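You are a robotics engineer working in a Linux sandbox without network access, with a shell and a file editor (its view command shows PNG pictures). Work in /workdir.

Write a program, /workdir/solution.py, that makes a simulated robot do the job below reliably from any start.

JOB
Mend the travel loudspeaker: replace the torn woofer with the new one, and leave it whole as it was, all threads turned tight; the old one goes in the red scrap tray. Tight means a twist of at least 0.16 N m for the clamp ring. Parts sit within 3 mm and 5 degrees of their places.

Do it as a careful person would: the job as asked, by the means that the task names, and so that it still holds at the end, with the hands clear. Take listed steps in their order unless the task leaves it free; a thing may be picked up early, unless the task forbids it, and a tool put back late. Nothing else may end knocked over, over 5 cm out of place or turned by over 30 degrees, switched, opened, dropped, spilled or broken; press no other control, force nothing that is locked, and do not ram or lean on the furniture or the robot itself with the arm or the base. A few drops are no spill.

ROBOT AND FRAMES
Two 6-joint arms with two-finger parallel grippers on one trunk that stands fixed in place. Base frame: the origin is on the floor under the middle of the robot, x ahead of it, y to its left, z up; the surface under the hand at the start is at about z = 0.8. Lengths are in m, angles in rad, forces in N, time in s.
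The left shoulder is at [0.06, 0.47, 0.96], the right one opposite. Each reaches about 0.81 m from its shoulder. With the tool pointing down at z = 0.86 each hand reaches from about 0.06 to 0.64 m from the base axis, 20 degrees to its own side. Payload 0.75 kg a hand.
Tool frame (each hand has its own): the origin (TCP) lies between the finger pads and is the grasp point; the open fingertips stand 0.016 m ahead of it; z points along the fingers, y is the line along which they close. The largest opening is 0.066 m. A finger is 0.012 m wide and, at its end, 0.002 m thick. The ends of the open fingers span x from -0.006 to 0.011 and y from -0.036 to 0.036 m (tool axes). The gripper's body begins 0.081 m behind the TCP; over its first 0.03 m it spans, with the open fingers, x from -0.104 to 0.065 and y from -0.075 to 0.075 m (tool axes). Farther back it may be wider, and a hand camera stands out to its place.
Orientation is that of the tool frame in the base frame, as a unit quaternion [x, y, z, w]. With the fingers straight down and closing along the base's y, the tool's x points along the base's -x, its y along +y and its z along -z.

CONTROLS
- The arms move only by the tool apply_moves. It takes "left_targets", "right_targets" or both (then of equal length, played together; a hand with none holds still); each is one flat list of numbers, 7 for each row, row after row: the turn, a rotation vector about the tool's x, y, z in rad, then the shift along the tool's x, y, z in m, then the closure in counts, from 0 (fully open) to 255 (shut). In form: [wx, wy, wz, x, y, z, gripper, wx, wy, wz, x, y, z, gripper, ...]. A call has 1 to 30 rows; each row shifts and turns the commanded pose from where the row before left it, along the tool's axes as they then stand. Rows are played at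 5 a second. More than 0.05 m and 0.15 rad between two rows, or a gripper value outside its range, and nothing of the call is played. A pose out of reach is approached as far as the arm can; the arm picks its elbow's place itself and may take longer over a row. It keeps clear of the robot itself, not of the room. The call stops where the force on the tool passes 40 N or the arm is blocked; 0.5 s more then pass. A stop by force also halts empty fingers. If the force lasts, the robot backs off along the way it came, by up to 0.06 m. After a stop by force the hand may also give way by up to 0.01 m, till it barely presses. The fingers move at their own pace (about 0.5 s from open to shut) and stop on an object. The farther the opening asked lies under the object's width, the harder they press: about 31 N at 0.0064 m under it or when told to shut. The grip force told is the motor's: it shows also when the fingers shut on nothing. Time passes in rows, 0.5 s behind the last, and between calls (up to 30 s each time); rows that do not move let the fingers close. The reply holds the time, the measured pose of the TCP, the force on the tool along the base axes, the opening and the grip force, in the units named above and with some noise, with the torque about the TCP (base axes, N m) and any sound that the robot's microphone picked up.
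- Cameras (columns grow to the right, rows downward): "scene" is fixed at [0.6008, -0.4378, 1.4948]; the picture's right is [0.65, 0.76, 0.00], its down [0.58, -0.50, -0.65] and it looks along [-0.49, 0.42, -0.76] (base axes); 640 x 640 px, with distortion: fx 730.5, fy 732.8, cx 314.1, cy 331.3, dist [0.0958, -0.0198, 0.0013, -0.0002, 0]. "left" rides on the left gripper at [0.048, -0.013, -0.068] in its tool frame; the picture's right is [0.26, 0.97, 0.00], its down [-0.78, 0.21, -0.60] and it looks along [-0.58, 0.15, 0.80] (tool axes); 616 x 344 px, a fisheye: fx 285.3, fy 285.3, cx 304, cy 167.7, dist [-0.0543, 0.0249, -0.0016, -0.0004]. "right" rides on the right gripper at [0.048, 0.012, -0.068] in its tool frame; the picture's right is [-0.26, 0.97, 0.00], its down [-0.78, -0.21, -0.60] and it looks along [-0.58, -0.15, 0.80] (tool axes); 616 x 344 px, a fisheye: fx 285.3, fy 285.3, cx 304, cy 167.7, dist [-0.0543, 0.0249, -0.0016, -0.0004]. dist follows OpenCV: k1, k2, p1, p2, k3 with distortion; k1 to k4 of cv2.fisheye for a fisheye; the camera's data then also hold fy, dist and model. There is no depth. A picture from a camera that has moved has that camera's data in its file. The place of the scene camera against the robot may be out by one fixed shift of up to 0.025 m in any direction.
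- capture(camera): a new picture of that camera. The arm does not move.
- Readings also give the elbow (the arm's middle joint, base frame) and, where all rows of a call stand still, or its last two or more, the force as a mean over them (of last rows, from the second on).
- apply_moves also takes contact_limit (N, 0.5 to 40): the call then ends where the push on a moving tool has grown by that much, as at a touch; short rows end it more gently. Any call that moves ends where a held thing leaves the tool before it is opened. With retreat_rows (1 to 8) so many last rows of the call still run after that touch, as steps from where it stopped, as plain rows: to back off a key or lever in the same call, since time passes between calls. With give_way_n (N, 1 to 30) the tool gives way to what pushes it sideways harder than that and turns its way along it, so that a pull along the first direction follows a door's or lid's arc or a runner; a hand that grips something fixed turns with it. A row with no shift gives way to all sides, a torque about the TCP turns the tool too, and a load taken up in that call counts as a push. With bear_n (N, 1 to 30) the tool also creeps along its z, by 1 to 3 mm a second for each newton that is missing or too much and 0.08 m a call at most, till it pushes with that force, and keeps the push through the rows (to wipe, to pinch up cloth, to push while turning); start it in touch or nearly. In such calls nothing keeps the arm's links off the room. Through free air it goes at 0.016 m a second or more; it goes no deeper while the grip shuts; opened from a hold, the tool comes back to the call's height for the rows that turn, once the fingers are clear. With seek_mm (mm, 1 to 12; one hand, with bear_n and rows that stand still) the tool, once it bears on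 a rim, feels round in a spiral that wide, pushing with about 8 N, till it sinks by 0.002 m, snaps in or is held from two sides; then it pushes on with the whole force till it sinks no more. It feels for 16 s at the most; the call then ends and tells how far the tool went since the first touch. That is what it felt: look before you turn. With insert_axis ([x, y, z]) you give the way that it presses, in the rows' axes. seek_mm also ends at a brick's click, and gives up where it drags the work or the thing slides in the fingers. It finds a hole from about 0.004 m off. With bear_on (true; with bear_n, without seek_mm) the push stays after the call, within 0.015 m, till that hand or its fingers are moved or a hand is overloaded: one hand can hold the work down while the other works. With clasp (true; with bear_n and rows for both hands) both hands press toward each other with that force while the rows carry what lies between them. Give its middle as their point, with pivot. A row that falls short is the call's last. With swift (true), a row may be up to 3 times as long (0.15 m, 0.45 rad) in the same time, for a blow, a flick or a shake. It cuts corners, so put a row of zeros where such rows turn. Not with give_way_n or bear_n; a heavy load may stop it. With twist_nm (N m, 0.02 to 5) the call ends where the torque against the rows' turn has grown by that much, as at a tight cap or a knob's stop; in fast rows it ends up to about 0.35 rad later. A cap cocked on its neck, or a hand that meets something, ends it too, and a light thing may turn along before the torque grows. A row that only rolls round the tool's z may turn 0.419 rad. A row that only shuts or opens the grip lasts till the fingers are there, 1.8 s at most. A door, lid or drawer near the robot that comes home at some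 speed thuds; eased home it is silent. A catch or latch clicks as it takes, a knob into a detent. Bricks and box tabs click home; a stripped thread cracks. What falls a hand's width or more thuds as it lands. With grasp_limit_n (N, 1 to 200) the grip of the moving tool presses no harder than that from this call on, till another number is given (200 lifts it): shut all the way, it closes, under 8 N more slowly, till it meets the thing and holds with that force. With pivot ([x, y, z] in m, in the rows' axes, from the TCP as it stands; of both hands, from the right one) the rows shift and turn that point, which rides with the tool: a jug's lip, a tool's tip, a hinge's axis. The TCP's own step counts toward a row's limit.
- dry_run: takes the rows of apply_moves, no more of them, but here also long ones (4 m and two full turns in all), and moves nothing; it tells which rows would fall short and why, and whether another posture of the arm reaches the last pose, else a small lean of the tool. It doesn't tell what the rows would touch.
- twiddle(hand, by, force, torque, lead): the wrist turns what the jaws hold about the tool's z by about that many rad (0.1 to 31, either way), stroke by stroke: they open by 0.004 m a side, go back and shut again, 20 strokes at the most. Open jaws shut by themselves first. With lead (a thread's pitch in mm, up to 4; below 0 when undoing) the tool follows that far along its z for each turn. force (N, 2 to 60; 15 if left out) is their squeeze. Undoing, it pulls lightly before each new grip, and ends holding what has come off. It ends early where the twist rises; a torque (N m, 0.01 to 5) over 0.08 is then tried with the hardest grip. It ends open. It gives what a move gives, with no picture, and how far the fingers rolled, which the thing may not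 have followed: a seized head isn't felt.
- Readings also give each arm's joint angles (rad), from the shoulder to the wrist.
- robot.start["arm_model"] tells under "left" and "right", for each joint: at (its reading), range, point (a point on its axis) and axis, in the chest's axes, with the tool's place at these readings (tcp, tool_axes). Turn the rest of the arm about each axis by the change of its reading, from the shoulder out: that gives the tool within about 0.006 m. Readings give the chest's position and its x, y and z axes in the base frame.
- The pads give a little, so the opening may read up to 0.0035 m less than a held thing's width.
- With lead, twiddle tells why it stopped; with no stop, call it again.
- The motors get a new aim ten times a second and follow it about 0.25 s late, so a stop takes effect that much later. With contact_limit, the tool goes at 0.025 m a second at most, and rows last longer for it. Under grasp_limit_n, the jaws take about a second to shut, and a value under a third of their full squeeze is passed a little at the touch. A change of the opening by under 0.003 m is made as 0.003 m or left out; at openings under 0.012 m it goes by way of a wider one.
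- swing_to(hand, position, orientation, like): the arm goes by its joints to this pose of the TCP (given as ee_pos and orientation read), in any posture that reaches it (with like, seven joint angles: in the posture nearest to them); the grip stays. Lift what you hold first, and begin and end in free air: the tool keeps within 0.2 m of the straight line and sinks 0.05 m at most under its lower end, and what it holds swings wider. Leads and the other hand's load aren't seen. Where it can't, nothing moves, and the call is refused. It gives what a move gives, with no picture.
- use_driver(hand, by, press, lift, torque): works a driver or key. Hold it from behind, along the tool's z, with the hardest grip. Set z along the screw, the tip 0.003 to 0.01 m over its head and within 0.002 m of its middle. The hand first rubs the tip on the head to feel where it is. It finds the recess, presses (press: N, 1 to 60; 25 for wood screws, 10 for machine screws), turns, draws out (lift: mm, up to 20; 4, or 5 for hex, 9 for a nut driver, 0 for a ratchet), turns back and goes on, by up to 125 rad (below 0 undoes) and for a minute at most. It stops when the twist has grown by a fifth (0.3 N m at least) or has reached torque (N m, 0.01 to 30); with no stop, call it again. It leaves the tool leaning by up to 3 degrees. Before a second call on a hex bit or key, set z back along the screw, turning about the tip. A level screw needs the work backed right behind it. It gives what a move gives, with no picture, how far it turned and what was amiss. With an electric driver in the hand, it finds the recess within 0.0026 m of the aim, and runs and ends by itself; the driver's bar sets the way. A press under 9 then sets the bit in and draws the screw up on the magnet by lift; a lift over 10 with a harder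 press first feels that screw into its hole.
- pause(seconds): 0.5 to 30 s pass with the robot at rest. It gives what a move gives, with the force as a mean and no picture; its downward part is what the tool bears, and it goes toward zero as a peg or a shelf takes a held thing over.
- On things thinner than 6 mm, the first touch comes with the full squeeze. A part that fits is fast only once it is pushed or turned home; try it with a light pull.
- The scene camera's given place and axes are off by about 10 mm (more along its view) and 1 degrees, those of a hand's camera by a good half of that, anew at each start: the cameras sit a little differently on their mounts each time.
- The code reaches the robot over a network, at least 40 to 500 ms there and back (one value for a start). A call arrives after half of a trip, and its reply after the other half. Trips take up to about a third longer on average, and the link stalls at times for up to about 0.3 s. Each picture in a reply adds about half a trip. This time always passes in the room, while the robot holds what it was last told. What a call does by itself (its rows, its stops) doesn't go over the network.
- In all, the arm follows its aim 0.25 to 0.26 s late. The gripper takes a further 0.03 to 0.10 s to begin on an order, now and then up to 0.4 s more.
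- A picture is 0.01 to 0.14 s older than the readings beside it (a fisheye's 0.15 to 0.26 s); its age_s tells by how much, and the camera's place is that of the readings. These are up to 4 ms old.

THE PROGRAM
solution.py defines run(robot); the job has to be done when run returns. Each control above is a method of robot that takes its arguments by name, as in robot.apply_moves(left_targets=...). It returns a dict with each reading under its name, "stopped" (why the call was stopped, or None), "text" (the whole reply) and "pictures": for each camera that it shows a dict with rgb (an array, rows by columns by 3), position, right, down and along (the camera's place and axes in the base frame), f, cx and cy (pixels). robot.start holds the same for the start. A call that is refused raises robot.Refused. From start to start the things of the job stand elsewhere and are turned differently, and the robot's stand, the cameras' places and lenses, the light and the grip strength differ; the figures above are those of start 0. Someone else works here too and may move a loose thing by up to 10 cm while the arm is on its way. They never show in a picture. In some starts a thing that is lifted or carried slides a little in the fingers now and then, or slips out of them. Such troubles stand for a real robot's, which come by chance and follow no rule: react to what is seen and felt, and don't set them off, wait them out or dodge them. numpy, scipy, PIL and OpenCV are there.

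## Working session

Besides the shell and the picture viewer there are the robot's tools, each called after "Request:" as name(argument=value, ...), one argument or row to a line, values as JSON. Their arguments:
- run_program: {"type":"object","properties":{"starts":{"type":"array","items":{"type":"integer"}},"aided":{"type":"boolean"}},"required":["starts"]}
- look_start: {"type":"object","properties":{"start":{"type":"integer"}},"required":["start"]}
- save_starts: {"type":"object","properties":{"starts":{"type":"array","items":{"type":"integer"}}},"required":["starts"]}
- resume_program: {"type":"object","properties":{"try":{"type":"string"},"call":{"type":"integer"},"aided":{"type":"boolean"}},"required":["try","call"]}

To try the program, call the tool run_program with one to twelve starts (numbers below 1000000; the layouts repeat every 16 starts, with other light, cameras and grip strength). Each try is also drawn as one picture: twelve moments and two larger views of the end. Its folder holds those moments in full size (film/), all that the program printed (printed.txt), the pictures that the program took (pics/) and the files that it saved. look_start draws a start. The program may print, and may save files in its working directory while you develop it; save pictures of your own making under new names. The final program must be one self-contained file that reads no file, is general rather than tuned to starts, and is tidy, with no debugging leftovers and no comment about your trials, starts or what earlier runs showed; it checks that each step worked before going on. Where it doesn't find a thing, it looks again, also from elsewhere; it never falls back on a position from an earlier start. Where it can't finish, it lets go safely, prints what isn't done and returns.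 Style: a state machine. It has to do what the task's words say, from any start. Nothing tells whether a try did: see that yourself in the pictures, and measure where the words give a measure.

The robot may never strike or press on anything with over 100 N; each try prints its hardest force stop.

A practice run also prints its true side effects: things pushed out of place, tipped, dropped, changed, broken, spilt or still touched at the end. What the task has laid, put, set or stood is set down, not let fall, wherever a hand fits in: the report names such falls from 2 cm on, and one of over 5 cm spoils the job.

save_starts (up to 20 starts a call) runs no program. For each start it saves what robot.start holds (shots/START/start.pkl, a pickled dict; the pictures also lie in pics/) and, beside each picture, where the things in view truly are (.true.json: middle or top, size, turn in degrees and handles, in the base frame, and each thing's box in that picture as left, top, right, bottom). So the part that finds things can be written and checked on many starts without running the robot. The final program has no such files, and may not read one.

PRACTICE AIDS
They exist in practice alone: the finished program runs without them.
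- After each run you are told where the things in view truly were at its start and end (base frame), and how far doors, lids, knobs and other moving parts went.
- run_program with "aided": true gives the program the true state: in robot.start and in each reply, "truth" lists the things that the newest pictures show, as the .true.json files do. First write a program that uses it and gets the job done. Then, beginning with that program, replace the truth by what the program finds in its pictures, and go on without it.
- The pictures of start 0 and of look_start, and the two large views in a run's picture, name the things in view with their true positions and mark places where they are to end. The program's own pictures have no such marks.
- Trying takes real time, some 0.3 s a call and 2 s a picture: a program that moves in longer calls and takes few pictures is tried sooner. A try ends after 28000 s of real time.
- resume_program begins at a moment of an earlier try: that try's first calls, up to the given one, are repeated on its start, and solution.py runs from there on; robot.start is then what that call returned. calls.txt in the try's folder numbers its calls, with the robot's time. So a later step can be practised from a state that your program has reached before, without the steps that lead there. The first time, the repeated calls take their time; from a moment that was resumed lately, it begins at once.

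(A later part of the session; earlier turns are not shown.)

```bash
cd /workdir; ls -la . dev dev/src runs; wc -l dev/src/*.py
```

```text
.:
total 84
drwxr-xr-x  8 agent agent  4096 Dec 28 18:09 .
drwxr-xr-x 22 root  root   4096 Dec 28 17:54 ..
drwxr-xr-x  2 agent agent  4096 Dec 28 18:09 __pycache__
drwxr-xr-x  3 agent agent  4096 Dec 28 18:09 dev
drwxr-xr-x  2 agent agent  4096 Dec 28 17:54 pics
drwxr-xr-x 10 agent agent  4096 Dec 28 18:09 runs
drwxr-xr-x 18 agent agent  4096 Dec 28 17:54 shots
-rw-r--r--  1 agent agent 46968 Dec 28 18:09 solution.py
drwxr-xr-x  3 agent agent  4096 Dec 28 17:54 start0

dev:
total 88
drwxr-xr-x 3 agent agent 4096 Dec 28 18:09 .
drwxr-xr-x 8 agent agent 4096 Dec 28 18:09 ..
-rwxr-xr-x 1 agent agent  357 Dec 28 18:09 build.sh
-rw-r--r-- 1 agent agent 1862 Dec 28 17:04 cam.py
-rw-r--r-- 1 agent agent 2172 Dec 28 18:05 casefit.py
-rw-r--r-- 1 agent agent 1068 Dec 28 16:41 e1.py
-rw-r--r-- 1 agent agent  555 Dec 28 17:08 e2.py
-rw-r--r-- 1 agent agent  788 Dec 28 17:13 e3.py
-rw-r--r-- 1 agent agent 1658 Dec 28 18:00 e4.py
-rw-r--r-- 1 agent agent 1161 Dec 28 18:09 e5.py
-rw-r--r-- 1 agent agent 2395 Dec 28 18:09 exp_common.py
-rw-r--r-- 1 agent agent 5900 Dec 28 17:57 finger.pkl
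-rw-r--r-- 1 agent agent 4926 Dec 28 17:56 fingerba.py
-rw-r--r-- 1 agent agent 2492 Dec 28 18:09 footer.py
-rw-r--r-- 1 agent agent 1964 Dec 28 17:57 handeye.py
-rw-r--r-- 1 agent agent 1215 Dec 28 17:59 jointfit.py
-rw-r--r-- 1 agent agent  805 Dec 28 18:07 lab.py
-rw-r--r-- 1 agent agent 2689 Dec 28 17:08 lib0.py
-rw-r--r-- 1 agent agent  668 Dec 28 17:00 mont.py
drwxr-xr-x 2 agent agent 4096 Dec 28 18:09 src

dev/src:
total 64
drwxr-xr-x 2 agent agent  4096 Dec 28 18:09 .
drwxr-xr-x 3 agent agent  4096 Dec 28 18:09 ..
-rw-r--r-- 1 agent agent   187 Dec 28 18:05 00_head.py
-rw-r--r-- 1 agent agent  4627 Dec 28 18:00 10_geometry.py
-rw-r--r-- 1 agent agent 11706 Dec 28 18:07 20_vision.py
-rw-r--r-- 1 agent agent  8205 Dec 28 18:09 30_things.py
-rw-r--r-- 1 agent agent  7001 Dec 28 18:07 40_arm.py
-rw-r--r-- 1 agent agent  1999 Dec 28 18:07 45_space.py
-rw-r--r-- 1 agent agent  7195 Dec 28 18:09 50_cell.py

runs:
total 40
drwxr-xr-x 10 agent agent 4096 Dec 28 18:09 .
drwxr-xr-x  8 agent agent 4096 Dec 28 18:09 ..
drwxr-xr-x  2 agent agent 4096 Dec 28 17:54 002_start0
drwxr-xr-x  2 agent agent 4096 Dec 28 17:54 003_start0
drwxr-xr-x  2 agent agent 4096 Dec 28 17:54 004_start0
drwxr-xr-x  2 agent agent 4096 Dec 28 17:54 004_start16
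drwxr-xr-x  2 agent agent 4096 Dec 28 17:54 004_start32
drwxr-xr-x  4 agent agent 4096 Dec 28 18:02 005_start13
drwxr-xr-x  4 agent agent 4096 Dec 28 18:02 005_start15
drwxr-xr-x  4 agent agent 4096 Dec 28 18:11 006_start12
    9 dev/src/00_head.py
  138 dev/src/10_geometry.py
  243 dev/src/20_vision.py
  167 dev/src/30_things.py
  148 dev/src/40_arm.py
   42 dev/src/45_space.py
  138 dev/src/50_cell.py
  885 total
```

```bash
cd /workdir; cat dev/src/00_head.py dev/src/10_geometry.py dev/src/40_arm.py
```

```text
from dataclasses import dataclass
from functools import cached_property

import cv2
import numpy as np
from scipy import ndimage
from scipy.spatial.transform import Rotation

TABLE = 0.8
# ---------------------------------------------------------------- poses

X, Y, Z = np.eye(3)


def turn(vector):
    return Rotation.from_rotvec(np.array(vector, float)).as_matrix()


def turn_vector(matrix):
    return Rotation.from_matrix(matrix).as_rotvec()


def unit(vector):
    return vector / (np.linalg.norm(vector, axis=-1, keepdims=True) + 1e-12)


def pose(place=(0, 0, 0), axes=None):
    out = np.eye(4)
    out[:3, 3] = place
    if axes is not None:
        out[:3, :3] = axes
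    return out


def flat_pose(x, y, z, yaw=0.0):
    return pose((x, y, z), turn(Z * yaw))


def yaw_of(frame):
    return np.arctan2(frame[1, 0] - frame[0, 1], frame[0, 0] + frame[1, 1])


def tilt_of(frame):
    return np.arccos(np.clip(frame[2, 2], -1, 1))


def inverse(frame):
    return pose(-frame[:3, :3].T @ frame[:3, 3], frame[:3, :3].T)


def apply(frame, points):
    return np.asarray(points) @ frame[:3, :3].T + frame[:3, 3]


def nudge(frame, step):
    """The frame shifted by step[:3] and turned about its origin by step[3:], in outer axes."""
    return pose(frame[:3, 3] + step[:3], turn(step[3:]) @ frame[:3, :3])


def shifted(frame, shift):
    return pose(frame[:3, 3] + shift, frame[:3, :3])


def gap(target, frame):
    """The step that nudges frame onto target."""
    return np.r_[target[:3, 3] - frame[:3, 3], turn_vector(target[:3, :3] @ frame[:3, :3].T)]


def wrap(angle, period=2 * np.pi):
    return (angle + period / 2) % period - period / 2


def circle(count):
    angles = np.arange(count) * 2 * np.pi / count
    return np.c_[np.cos(angles), np.sin(angles), np.zeros(count)]


# ---------------------------------------------------------------- arm kinematics

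UPPER_ARM = np.array([0.0595, 0.0, 0.3])
FOREARM = 0.3
WRIST_TO_TCP = 0.2
JOINT_LOW = np.array([-3.054, -1.815, 0.196, -3.054, -1.832, -3.054])
JOINT_HIGH = np.array([3.054, 1.221, 3.106, 3.054, 2.199, 3.054])


def about_y(angle):
    c, s = np.cos(angle), np.sin(angle)
    return np.array([[c, 0, s], [0, 1, 0], [-s, 0, c]])


def about_z(angle):
    c, s = np.cos(angle), np.sin(angle)
    return np.array([[c, -s, 0], [s, c, 0], [0, 0, 1]])


class Chain:
    """One arm's geometry. All joints count about +z or +y, whichever the side."""

    def __init__(self, shoulder):
        self.shoulder = np.array(shoulder)

    def links(self, q):
        """Tool pose, and a point on and the direction of each joint's axis."""
        base = about_z(q[0])
        upper = base @ about_y(q[1])
        fore = upper @ about_y(q[2])
        rolled = fore @ about_z(q[3])
        hand = rolled @ about_y(q[4]) @ about_z(q[5])
        elbow = self.shoulder + upper @ UPPER_ARM
        wrist = elbow + fore[:, 2] * FOREARM
        points = np.array([self.shoulder, self.shoulder, elbow, wrist, wrist, wrist])
        axes = np.array([Z, base[:, 1], base[:, 1], fore[:, 2], rolled[:, 1], hand[:, 2]])
        return pose(wrist + hand[:, 2] * WRIST_TO_TCP, hand), points, axes

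    def forward(self, q):
        return self.links(q)[0]

    def jacobian(self, q, point=None):
        tool, points, axes = self.links(q)
        point = tool[:3, 3] if point is None else point
        return np.vstack([np.cross(axes, point - points).T, axes.T])

    def solve(self, tool, near=None):
        """Elbow-up joint angles, in the wrist posture nearest to `near`; None beyond reach."""
        reach = tool[:3, 3] - tool[:3, 2] * WRIST_TO_TCP - self.shoulder
        distance, upper = np.linalg.norm(reach), np.linalg.norm(UPPER_ARM)
        bend = (distance ** 2 - upper ** 2 - FOREARM ** 2) / (2 * upper * FOREARM)
        if abs(bend) >= 1:
            return None
        bend, offset = np.arccos(bend), np.arctan2(UPPER_ARM[0], UPPER_ARM[2])
        waist = np.arctan2(reach[1], reach[0])
        lean = (np.arctan2(np.hypot(*reach[:2]), reach[2]) - offset
                - np.arctan2(FOREARM * np.sin(bend), upper + FOREARM * np.cos(bend)))
        elbow = bend + offset
        hand = (about_z(waist) @ about_y(lean + elbow)).T @ tool[:3, :3]
        roll, pitch = np.arctan2(hand[1, 2], hand[0, 2]), np.arccos(np.clip(hand[2, 2], -1, 1))
        spin = np.arctan2(hand[2, 1], -hand[2, 0])
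        if abs(wrap(roll - (0.0 if near is None else near[3]))) > np.pi / 2:
            roll, pitch, spin = wrap(roll + np.pi), -pitch, wrap(spin + np.pi)
        q = np.array([waist, lean, elbow, roll, pitch, spin])
        return q if near is None else near + wrap(q - near)


def joint_room(q):
    """How far the nearest joint is from the end of its range."""
    return -1.0 if q is None else min((q - JOINT_LOW).min(), (JOINT_HIGH - q).min())


# ---------------------------------------------------------------- the arms

FRICTION_BAND = np.array([2.8, 19.0, 6.5, 3.0, 4.0, 3.5]) * 1e-3   # how far a joint trails its aim
FINE_ENOUGH = np.array([0.8, 1.2, 1.5, 2.5, 2.5, 6.0]) * 1e-3
STIFFNESS = np.array([130.0, 140.0, 300.0, 40.0, 60.0, 40.0])      # N m per rad
WIDEST = 0.066


class Trouble(Exception):
    """A step did not work; the job goes on from what is then seen."""


class Arm:
    """One arm: its readings, the error of those readings, and moves that allow for joint friction."""

    def __init__(self, robot, name, start):
        self.robot, self.name = robot, name
        self.side = 1 if name == "left" else -1
        self.signs = np.array([-self.side, 1, 1, -self.side, 1, -self.side])
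        shoulder = np.array(start["arm_model"][name]["point"][1]) @ np.array(start["chest axes"])
        self.chain = Chain(shoulder + start["chest position"])
        self.error = np.zeros(9)        # joint offsets, then a shift of the whole arm
        self.other = None
        self.closure = 0.0
        self.read(start)
        self.aim, self.slack = self.q.copy(), np.zeros(6)
        self.stated_mount = inverse(self.chain.forward(self.q)) @ View(start["pictures"][name]).frame
        self.mount = self.stated_mount

    def read(self, reply):
        self.q = np.delete(reply[self.name + "_joint angles"], 2) * self.signs
        self.refine(pose(reply[self.name + "_ee_pos"], Rotation.from_quat(reply[self.name + "_orientation"]).as_matrix()))
        self.opening = reply[self.name + "_grip_width"]
        self.force = np.array(reply[self.name + "_force"])
        self.torque = np.array(reply[self.name + "_ft_torque"])

    def refine(self, read_tool):
        """The stated tool pose is steadier than the stated joint angles."""
        weight = np.array([1, 1, 1, 0.2, 0.2, 0.2])
        rows = self.chain.jacobian(self.q) * weight[:, None]
        miss = gap(read_tool, self.chain.forward(self.q)) * weight
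        self.q = self.q + np.linalg.solve(rows.T @ rows + 1e-4 * np.eye(6), rows.T @ miss)

    def tool(self, q=None):
        """Where the tool truly is at these joint readings."""
        return shifted(self.chain.forward((self.q if q is None else q) + self.error[:6]), self.error[6:])

    def joints_for(self, tool, near=None):
        """The joint readings at which the tool truly has that pose, or None."""
        q = self.chain.solve(shifted(tool, -self.error[6:]), None if near is None else near + self.error[:6])
        return None if q is None else q - self.error[:6]

    def sag(self, q):
        lever = np.linalg.norm((self.chain.forward(q)[:3, 3] - self.chain.shoulder)[:2])
        return np.array([0, 0.047 * lever, 0.007, 0, 0, 0])

    def picture(self):
        picture = self.robot.capture(camera=self.name)["pictures"][self.name]
        self.refine(View(picture).frame @ inverse(self.stated_mount))
        return picture

    def look(self):
        picture = self.picture()
        return View(picture, self.tool() @ self.mount)

    def command(self, method, **arguments):
        reply = getattr(self.robot, method)(**arguments)
        self.read(reply)
        self.other.read(reply)
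        return reply

    def lose_aim(self):
        self.aim, self.slack = self.q - self.sag(self.q), np.zeros(6)

    def play(self, aims, rest=0, **options):
        """Send the commanded pose through these joint aims; returns the last reply."""
        aims = list(aims) + [aims[-1]] * rest
        rows, last, ends = [], self.aim, []
        for aim in aims:
            step = gap(self.chain.forward(aim), self.chain.forward(last))
            count = int(max(np.linalg.norm(step[:3]) / 0.045, np.linalg.norm(step[3:]) / 0.14)) + 1
            ends += list(np.linspace(last, aim, count + 1)[1:])
            last = aim
        for first, second in zip([self.aim] + ends, ends):
            step = inverse(self.chain.forward(first)) @ self.chain.forward(second)
            rows.append([*turn_vector(step[:3, :3]), *step[:3, 3], self.closure])
        for index in range(0, len(rows), 30):
            before, aim = self.q, ends[index:index + 30][-1]
            targets = {self.name + "_targets": np.ravel(rows[index:index + 30]).tolist()}
            reply = self.command("apply_moves", **targets, **options)
            if reply["stopped"] or "out of reach" in reply["text"]:
                self.lose_aim()
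                break
            self.slack = np.clip(self.slack + aim - self.aim - (self.q - before) + self.sag(self.q) - self.sag(before),
                                 -FRICTION_BAND, FRICTION_BAND)
            self.aim = aim
        return reply

    def follow(self, path, rest=0, **options):
        """Take the joints along the path, each aimed ahead by the band in which friction holds it."""
        lead = self.aim - self.q - self.slack + self.sag(self.q)
        slack, last, aims = self.slack, self.q, []
        for q in path:
            moves = abs(q - last) > FINE_ENOUGH
            slack, last = np.where(moves, np.sign(q - last) * FRICTION_BAND, slack), np.where(moves, q, last)
            if not aims and len(path) > 1:
                aims.append(self.q + lead + slack - self.sag(self.q))
            aims.append(last + lead + slack - self.sag(q))
        return self.play(aims, rest, **options)

    def line(self, tool, step=0.02, start=None):
        """Joint readings along a straight way to that pose, or None where the arm can't follow it."""
        q = self.q if start is None else start
        first = self.tool(q)
        way = gap(tool, first)
        count = int(max(np.linalg.norm(way[:3]) / step, np.linalg.norm(way[3:]) / 0.12)) + 1
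        path = []
        for share in np.linspace(0, 1, count + 1)[1:]:
            q = self.joints_for(nudge(first, way * share), q)
            if joint_room(q) < 0.02:
                return None
            path.append(q)
        return path

    def move(self, tool, step=0.02, rest=0, **options):
        path = self.line(tool, step)
        if path is None:
            raise Trouble(f"the {self.name} arm can't reach its next pose")
        return self.follow(path, rest, **options)

    def settle(self, tool, within=0.0008, step=0.02, tries=5):
        """Move to the pose and correct until the tool is there; returns whether it is."""
        for _ in range(tries):
            self.move(tool, step, rest=1)
            miss = gap(tool, self.tool())
            if np.linalg.norm(miss[:3]) < within and np.linalg.norm(miss[3:]) < within * 12:
                return True
        return False

    def set_opening(self, opening, **options):
        self.closure = float(np.clip(255 * (1 - opening / WIDEST), 0, 255))
        return self.play([self.aim], **options)

    def load_aim(self, force, point=None):
        """The change of the joint aims that makes the held tool push with that force."""
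        return self.chain.jacobian(self.q + self.error[:6], point)[:3].T @ force / STIFFNESS
```

```bash
cd /workdir; cat dev/src/20_vision.py dev/src/30_things.py
```

```text
# ---------------------------------------------------------------- pictures

class View:
    """One picture, with the pose of its camera."""

    def __init__(self, picture, frame=None):
        self.rgb = np.asarray(picture["rgb"], np.float32)
        self.focal = np.array([picture["f"], picture.get("fy", picture["f"])])
        self.centre = np.array([picture["cx"], picture["cy"]])
        self.dist = np.array(picture.get("dist", np.zeros(5)), float)
        self.fisheye = picture.get("model") == "fisheye"
        if frame is None:
            u, _, v = np.linalg.svd(np.array([picture["right"], picture["down"], picture["along"]]).T)
            frame = pose(picture["position"], u @ v)
        self.frame = frame

    def pixels(self, points):
        local = (points - self.frame[:3, 3]) @ self.frame[:3, :3]
        k, flat = self.dist, local[..., :2]
        if self.fisheye:
            radius = np.hypot(flat[..., 0], flat[..., 1]) + 1e-12
            angle = np.minimum(np.arctan2(radius, local[..., 2]), 1.6)
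            a2 = angle * angle
            plane = flat * (angle * (1 + a2 * (k[0] + a2 * (k[1] + a2 * (k[2] + a2 * k[3])))) / radius)[..., None]
        else:
            a, b = np.moveaxis(np.clip(flat / np.maximum(local[..., 2:], 1e-3), -1, 1), -1, 0)
            r2 = a * a + b * b
            scale = 1 + r2 * (k[0] + r2 * (k[1] + r2 * k[4]))
            plane = np.stack([a * scale + 2 * k[2] * a * b + k[3] * (r2 + 2 * a * a),
                              b * scale + k[2] * (r2 + 2 * b * b) + 2 * k[3] * a * b], -1)
        return plane * self.focal + self.centre

    def rays(self, pixels):
        plane = (np.asarray(pixels, float) - self.centre) / self.focal
        bent = np.linalg.norm(plane, axis=-1, keepdims=True) + 1e-12
        true, k = bent, self.dist
        for _ in range(8):
            t2 = true * true
            tail = k[2] + t2 * k[3] if self.fisheye else k[4]
            true = bent / (1 + t2 * (k[0] + t2 * (k[1] + t2 * tail)))
        angle = true if self.fisheye else np.arctan(true)
        return np.concatenate([plane / bent * np.sin(angle), np.cos(angle)], -1) @ self.frame[:3, :3].T

    def on_level(self, pixels, height):
        """Where the pixels' rays meet the level plane at that height."""
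        rays = self.rays(pixels)
        return self.frame[:3, 3] + rays * (height - self.frame[2, 3]) / np.minimum(rays[..., 2:], -1e-3)

    def shows(self, pixels, margin=3):
        rows, columns = self.rgb.shape[:2]
        u, v = pixels[..., 0], pixels[..., 1]
        inside = (u > margin) & (v > margin) & (u < columns - 1 - margin) & (v < rows - 1 - margin)
        return inside & (np.hypot(u - self.centre[0], v - self.centre[1]) < 295) if self.fisheye else inside

    @cached_property
    def colour(self):
        """The picture with its colour cast taken out, scaled so that the bench top is about 1."""
        pixels = self.rgb[::3, ::3].reshape(-1, 3)
        pale = pixels[np.ptp(pixels, axis=1) < 0.25 * pixels.max(1)]
        level = np.percentile(pale.mean(1), 88)
        unclipped = pale[(pale.mean(1) > 0.7 * level) & (pale.max(1) < 250)]
        cast = np.median(unclipped / unclipped.mean(1, keepdims=True), axis=0) if len(unclipped) > 50 else 1.0
        return (self.rgb / (cast * max(level, 110.0))).astype(np.float32)

    @cached_property
    def grey(self):
        return self.colour.mean(2)

    @cached_property
    def smooth(self):
        return np.moveaxis(cv2.GaussianBlur(self.colour, (0, 0), 0.9), -1, 0)

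    @cached_property
    def teal(self):
        r, g, b = self.smooth
        top = np.maximum(g, b) + 0.05
        return ramp((np.minimum(g, b) - r) / top, 0.12, 0.24) * ramp((b - g) / top, 0.3, 0.2)

    @cached_property
    def pale(self):
        return (1 - self.teal) * ramp(self.smooth[0], 0.2, 0.4)


def ramp(value, zero, one):
    return np.clip((value - zero) / (one - zero), 0, 1)


def sample(image, pixels, order=1):
    return ndimage.map_coordinates(image, [pixels[..., 1], pixels[..., 0]], order=order, cval=0.0)


def grid(*axes):
    return np.stack(np.meshgrid(*axes, indexing="ij"), -1).reshape(-1, len(axes))


def span(half, step):
    count = int(np.ceil(half / step - 1e-9))
    return np.arange(-count, count + 1) * step


def spread(xy, z, tilt, yaw):
    """Standard deviations of a pose, from metres and degrees."""
    return np.r_[xy, xy, z, np.radians([tilt, tilt, yaw])]


# ---------------------------------------------------------------- fitting outlines to edges

@dataclass
class Contour:
    """Points on an edge of a thing. Along `outward` the image `rise` steps up;
    the images `inner` and `outer` tell where the two sides look right."""
    points: np.ndarray
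    along: np.ndarray
    outward: np.ndarray
    rise: np.ndarray
    inner: np.ndarray = None
    outer: np.ndarray = None


@dataclass
class Sighting:
    frame: np.ndarray
    covariance: np.ndarray
    support: int
    share: float


def edge_matches(view, frame, contour, reach):
    """For each contour point that finds its edge: the point, the edge's normal and pixel."""
    points = apply(frame, contour.points)
    pixels = view.pixels(points)
    along = unit(view.pixels(points + contour.along @ frame[:3, :3].T * 1e-4) - pixels)
    normal = along[:, ::-1] * [1, -1]
    outward = view.pixels(points + contour.outward @ frame[:3, :3].T * 1e-4) - pixels
    normal *= np.sign((normal * outward).sum(1, keepdims=True))
    offsets = span(reach + 1, 0.25)
    line = pixels[:, None] + normal[:, None] * offsets[:, None]
    profile = sum(sample(contour.rise, line + along[:, None] * side) for side in (-1, 0, 1)) / 3
    step, offsets, line = profile[:, 8:] - profile[:, :-8], offsets[4:-4], line[:, 4:-4]
    score = step * view.shows(line, 4) * (1 - 0.3 * (offsets / reach) ** 2)
    if contour.inner is not None:
        score = score * sample(contour.inner, line - normal[:, None] * 2.5)
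    if contour.outer is not None:
        score = score * sample(contour.outer, line + normal[:, None] * 2.5)
    best, rows = score.argmax(1), np.arange(len(points))
    peak = np.clip(step - 0.6 * step[rows, best, None], 0, None) * (abs(offsets - offsets[best, None]) < 1.8)
    offset = (peak * offsets).sum(1) / (peak.sum(1) + 1e-9)
    found = (score[rows, best] > 0.05) & (abs(offset) < reach - 0.6)
    return points[found], normal[found], (pixels + normal * offset[:, None])[found], view.shows(pixels, 5).sum()


def adjust(view, frame, prior, deviation, points, normals, pixels, cutoff, bleed=0.19):
    """Robust Gauss-Newton steps that bring the points onto their pixels, along the normals.
    Bright bleeds into dark by about `bleed` pixels; how much exactly is fitted too."""
    local, extra = apply(inverse(frame), points), 0.0
    firmness = np.r_[deviation, bleed + 1e-6] ** -2.0
    for _ in range(4):
        points = apply(frame, local)
        seen = view.pixels(points)
        miss = ((pixels - seen) * normals).sum(1) + bleed - extra
        slope = np.stack([((view.pixels(points + axis * 1e-5) - seen) * normals).sum(1) / 1e-5
                          for axis in (X, Y, Z)], 1)
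        rows = np.c_[slope, np.cross(points - frame[:3, 3], slope), np.ones(len(points))]
        weight = np.clip(1 - (miss / cutoff) ** 2, 0, None) ** 2 / max(0.7, cutoff / 3) ** 2
        covariance = np.linalg.inv(rows.T @ (rows * weight[:, None]) + np.diag(firmness))
        step = covariance @ (rows.T @ (weight * miss) + np.r_[gap(prior, frame), -extra] * firmness)
        frame, extra = nudge(frame, step[:6]), extra + step[6]
    return frame, covariance[:6, :6], miss


def fit_outline(view, start, outline, deviation, reaches=(7, 5, 3.5, 2.5, 2.5), prior=None):
    """Fit the pose of a thing whose visible contours are given by outline(view, frame)."""
    frame = start
    for reach in reaches:
        matches = [edge_matches(view, frame, contour, reach) for contour in outline(view, frame)]
        points, normals, pixels = (np.concatenate([match[i] for match in matches]) for i in range(3))
        if len(points) < 12:
            return None
        frame, covariance, miss = adjust(view, frame, start if prior is None else prior, deviation,
                                         points, normals, pixels, max(1.4, 1.4 * (reach - 1.5)))
    support = int((abs(miss) < 0.8).sum())
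    return Sighting(frame, covariance, support, support / max(1, sum(match[3] for match in matches)))


def search_outline(view, frames, outline, shifts, width):
    """The best of the frames, each tried at all shifts, by how right both sides of the contours look."""
    best = (-1.0, None)
    for frame in frames:
        score = 0.0
        for contour in outline(view, frame):
            points, outward = contour.points[::3], contour.outward[::3] * width
            inner, outer = (view.pixels(apply(frame, points + side * outward) + shifts[:, None]) for side in (-1, 1))
            score = score + (sample(contour.inner, inner, 0) * sample(contour.outer, outer, 0)).sum(1)
        if score.max() > best[0]:
            best = (score.max(), shifted(frame, shifts[score.argmax()]))
    return best[1]


def behind(eye, points, frame, radius, low, high):
    """Which points a cylinder on the frame's z axis hides from the eye."""
    back = inverse(frame)
    points, eye = apply(back, points), apply(back, eye)
    ray = eye - points
    rise = np.where(abs(ray[:, 2]) < 1e-6, 1e-6, ray[:, 2])
    ends = np.sort(np.clip([(low - points[:, 2]) / rise, (high - points[:, 2]) / rise], 0, 1), axis=0)
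    nearest = np.clip(-(points[:, :2] * ray[:, :2]).sum(1) / ((ray[:, :2] ** 2).sum(1) + 1e-12), *ends)
    return (ends[1] > ends[0]) & (np.linalg.norm(points[:, :2] + nearest[:, None] * ray[:, :2], axis=1) < radius)


# ---------------------------------------------------------------- the hand camera against its fingers

# Straight edges of a finger (x, distance outward from the pad's face, z): tip, inner edge, outer ridge.
FINGER_EDGES = np.array([[[8.43, 0.01, 16.04], [-1.17, -0.14, 15.74]],
                         [[-1.15, -0.13, 16.0], [-19.76, 5.13, -35.08]],
                         [[8.48, 1.83, 16.04], [16.75, 19.78, -24.93]]]) * 1e-3
FINGER_SAMPLES = (np.linspace(0.2, 0.8, 9), np.linspace(0.04, 0.85, 30), np.linspace(0.08, 0.8, 24))
FINGER_OUTWARD = (Z, -X - Y, X + Y)


def finger_outline(opening):
    points, along, outward = [], [], []
    for mirror in ([1, 1, 1], [1, -1, 1]):
        for edge, shares, normal in zip(FINGER_EDGES, FINGER_SAMPLES, FINGER_OUTWARD):
            first, last = (edge + Y * opening / 2) * mirror
            points.append(first + shares[:, None] * (last - first))
            along.append(np.tile(unit(last - first), (len(shares), 1)))
            outward.append(np.tile(unit(normal * mirror), (len(shares), 1)))
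    points, along, outward = map(np.concatenate, (points, along, outward))
    return lambda view, frame: [Contour(points, along, outward, view.grey,
                                        ramp(view.grey, 0.42, 0.25), ramp(view.grey, 0.25, 0.5))]


def find_mount(pictures, nominal, opening):
    """The camera's pose in the tool frame, from the black fingers against changing backgrounds."""
    view = View(pictures[0], nominal)
    view.grey = np.max([View(picture, nominal).grey for picture in pictures], axis=0)
    outline = finger_outline(opening)
    tool = search_outline(view, [pose()], outline, grid(*[span(0.022, 0.0015)] * 3), 0.0015)
    tool = search_outline(view, [tool], outline, grid(*[span(0.002, 0.0005)] * 3), 0.0008)
    seen = fit_outline(view, tool, outline, spread(0.01, 0.01, 0.6, 0.6))
    return inverse(seen.frame) @ nominal if seen and seen.share > 0.7 else None


# ---------------------------------------------------------------- the loudspeaker's case
# Its frame stands on the bench under the woofer's axis, with x toward the label.

CASE_ENDS = (-0.035, 0.097)
CASE_HALF_WIDTH = 0.031
CASE_CORNER = 0.0092
CASE_TOP = 0.042
CASE_BEVEL = 0.0018
CASE_FOOT = 0.005
LABEL = (0.035, 0.093, -0.008, 0.026)
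CASE_MIDDLE = X * 0.031


def case_rim():
    """Points round the case's rounded outline, and their outward normals."""
    x0, x1, y = CASE_ENDS[0] + CASE_CORNER, CASE_ENDS[1] - CASE_CORNER, CASE_HALF_WIDTH - CASE_CORNER
    corners = np.array([[x1, y, 0], [x0, y, 0], [x0, -y, 0], [x1, -y, 0]])
    cores, normals = [], []
    for index, count in enumerate((45, 21, 45, 21)):
        first, last = corners[index], corners[(index + 1) % 4]
        for share in np.linspace(0, 1, 8)[1:-1]:
            cores.append(first)
            normals.append(about_z((index + share) * np.pi / 2)[:, 0])
        for share in np.linspace(0, 1, count):
            cores.append(first + share * (last - first))
            normals.append(about_z((index + 1) * np.pi / 2)[:, 0])
    return np.array(cores) + np.array(normals) * CASE_CORNER, np.array(normals)


def label_rim():
    x0, x1, y0, y1 = LABEL
    corners = np.array([[x1, y1, CASE_TOP], [x0, y1, CASE_TOP], [x0, y0, CASE_TOP], [x1, y0, CASE_TOP]])
    points, normals = [], []
    for index, count in enumerate((30, 18, 30, 18)):
        first, last = corners[index], corners[(index + 1) % 4]
        points.append(first + np.linspace(0.06, 0.94, count)[:, None] * (last - first))
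        normals.append(np.tile(np.cross(Z, unit(last - first)), (count, 1)))
    return np.concatenate(points), np.concatenate(normals)


def case_outline(screens=()):
    """The case's silhouette and its label's border, less what the cylinders in `screens` hide."""
    rim, rim_normals = case_rim()
    label, label_normals = label_rim()

    def outline(view, frame):
        eye = apply(inverse(frame), view.frame[:3, 3])
        aside = ((eye - rim) * rim_normals).sum(1)
        slope = np.arctan2(np.maximum(-aside, 0), eye[2] - CASE_TOP)[:, None]
        top = rim + Z * CASE_TOP + CASE_BEVEL * ((np.cos(slope) - 1) * rim_normals + (np.sin(slope) - 1) * Z)
        points = np.r_[np.where(aside[:, None] > 0, rim + Z * CASE_FOOT, top), label]
        normals = np.r_[rim_normals, label_normals]
        hidden = behind(eye, points, pose(), 0.031, CASE_TOP + 0.002, 0.065)
        for screen, radius, low, high in screens:
            hidden |= behind(eye, points, inverse(frame) @ screen, radius, low, high)
        points, normals = points[~hidden], normals[~hidden]
        return [Contour(points, np.cross(Z, normals), normals, view.colour[..., 0], view.teal, view.pale)]
    return outline


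def turned_about(frame, point, yaw):
    return frame @ pose(point) @ flat_pose(0, 0, 0, yaw) @ pose(-point)


def search_case(view, guess, reach, height, yaw, screens=()):
    """Find the case within about `reach`, `height` (m) and `yaw` (rad) of the guess."""
    outline = case_outline(screens)
    frames = [turned_about(guess, CASE_MIDDLE, angle) for angle in span(yaw, 0.09)]
    shifts = grid(span(reach, 0.005), span(reach, 0.005), span(height, 0.012))
    frame = search_outline(view, frames, outline, shifts, 0.004)
    frames = [turned_about(frame, CASE_MIDDLE, angle) for angle in span(0.06, 0.03)]
    shifts = grid(span(0.006, 0.0015), span(0.006, 0.0015), span(min(height, 0.008), 0.004))
    return search_outline(view, frames, outline, shifts, 0.0018)


def find_case(view):
    """The case anywhere in the picture, from its teal patches."""
    patches = cv2.morphologyEx((view.teal > 0.5).astype(np.uint8), cv2.MORPH_CLOSE, np.ones((7, 7)))
    _, _, stats, centres = cv2.connectedComponentsWithStats(patches)
    found = []
    for index in 1 + np.argsort(-stats[1:, cv2.CC_STAT_AREA])[:5]:
        place = view.on_level(centres[index], TABLE + 0.03)
        if stats[index, cv2.CC_STAT_AREA] < 150 or not in_work_area(place):
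            continue
        guess = flat_pose(*place[:2], TABLE) @ pose(-CASE_MIDDLE)
        seen = fit_outline(view, search_case(view, guess, 0.04, 0.0, np.pi), case_outline(), spread(0.02, 0.02, 1.5, 8))
        if seen and seen.support >= 70:
            found.append(seen)
    return max(found, key=lambda seen: seen.support, default=None)


def in_work_area(place):
    return 0.12 < place[0] < 0.75 and abs(place[1]) < 0.55


# ---------------------------------------------------------------- the grille
# The frames of round parts stand at the middle of their top face.

GRILLE_SEAT = 0.0625
HOLE_PITCH = 0.0042
HOLE_REACH = 5.8
SIXTH = np.exp(1j * np.pi / 3)
LATTICE = grid(np.arange(-14, 15), np.arange(-14, 15)) @ [1, SIXTH]


def dark_spots(view):
    blue = view.rgb[..., 2]
    around = cv2.morphologyEx(blue, cv2.MORPH_CLOSE, cv2.getStructuringElement(cv2.MORPH_ELLIPSE, (11, 11)))
    depth = ndimage.gaussian_filter((around - blue) / (around + 12), 0.5)
    peaks = np.argwhere((depth == ndimage.maximum_filter(depth, 5)) & (depth > 0.22))
    spots, window = peaks[:, ::-1].astype(float), grid(span(3, 0.5), span(3, 0.5))
    window = window[np.linalg.norm(window, axis=1) <= 3]
    for _ in range(4):
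        values = sample(depth, spots[:, None] + window)
        weight = np.clip(values - 0.5 * values.max(1, keepdims=True), 1e-9, None)
        spots += weight @ window / weight.sum(1, keepdims=True)
    return spots[view.shows(spots, 4)]


def number_holes(places):
    """Lattice coordinates of spots given as complex places, and which spots lie on the lattice."""
    steps = places[:, None] - places
    close = (abs(steps) > 0.55 * HOLE_PITCH) & (abs(steps) < 1.4 * HOLE_PITCH)
    order = (close * (steps / (abs(steps) + 1e-9)) ** 6).sum(1)
    order = (abs(steps) < 2.5 * HOLE_PITCH) @ order
    seed = abs(order).argmax()
    if abs(order[seed]) < 25:
        return None
    near = abs(steps[seed]) < 2.5 * HOLE_PITCH
    guess = (places - places[seed]) / (abs(steps)[near][close[near]].mean() * np.exp(1j * np.angle(order[seed]) / 6))
    x, y = guess.real, guess.imag
    for radius in (1.9, 3.2, 5, 8, 12):
        numbers = LATTICE[abs(guess[:, None] - LATTICE).argmin(1)]
        good = (abs(guess - numbers) < 0.28) & (abs(numbers) < radius)
        terms = np.stack([x * 0 + 1, x, y] + ([x * x, x * y, y * y] if radius > 4 else []), 1)
        guess = terms @ np.linalg.lstsq(terms[good], numbers[good], rcond=None)[0]
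    good = (abs(guess - numbers) < 0.2) & ((close & good).sum(1) >= 2)
    counts = (abs(numbers[good, None] - LATTICE) < HOLE_REACH).sum(0)
    if np.sort(counts)[-2] > counts.max() - 2:
        return None
    numbers = numbers - LATTICE[counts.argmax()]
    return numbers, good & (abs(numbers) < HOLE_REACH)


def see_grille(view, guess, reach=0.025):
    """The grille's pose from its holes, at the one of its six equal turns nearest the guess."""
    spots = dark_spots(view)
    back = inverse(guess)
    eye, rays = apply(back, view.frame[:3, 3]), view.rays(spots) @ back[:3, :3].T
    places = (eye + rays * eye[2] / np.maximum(-rays[:, 2:], 1e-3))[:, :2] @ [1, 1j]
    near = abs(places) < HOLE_REACH * HOLE_PITCH + reach
    numbered = number_holes(places[near]) if near.sum() >= 40 else None
    if numbered is None:
        return None
    numbers, good = numbered
    numbers, places, spots = numbers[good], places[near][good], spots[near][good]
    scale, middle = np.polyfit(numbers, places, 1)
    numbers = numbers * np.exp(1j * (np.angle(scale) - wrap(np.angle(scale), np.pi / 3))) * HOLE_PITCH
    holes = np.repeat(np.c_[numbers.real, numbers.imag, np.zeros(len(numbers))], 2, axis=0)
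    frame = guess @ flat_pose(middle.real, middle.imag, 0, wrap(np.angle(scale), np.pi / 3))
    for cutoff in (40, 4, 1.2):
        frame, covariance, miss = adjust(view, frame, frame, spread(1, 1, 90, 90), apply(frame, holes),
                                         np.tile(np.eye(2), (len(spots), 1)), np.repeat(spots, 2, axis=0), cutoff, 0.0)
    support = int((np.linalg.norm(miss.reshape(-1, 2), axis=1) < 0.7).sum())
    return Sighting(frame, covariance / 16, support, support / 121) if support >= 50 else None
```

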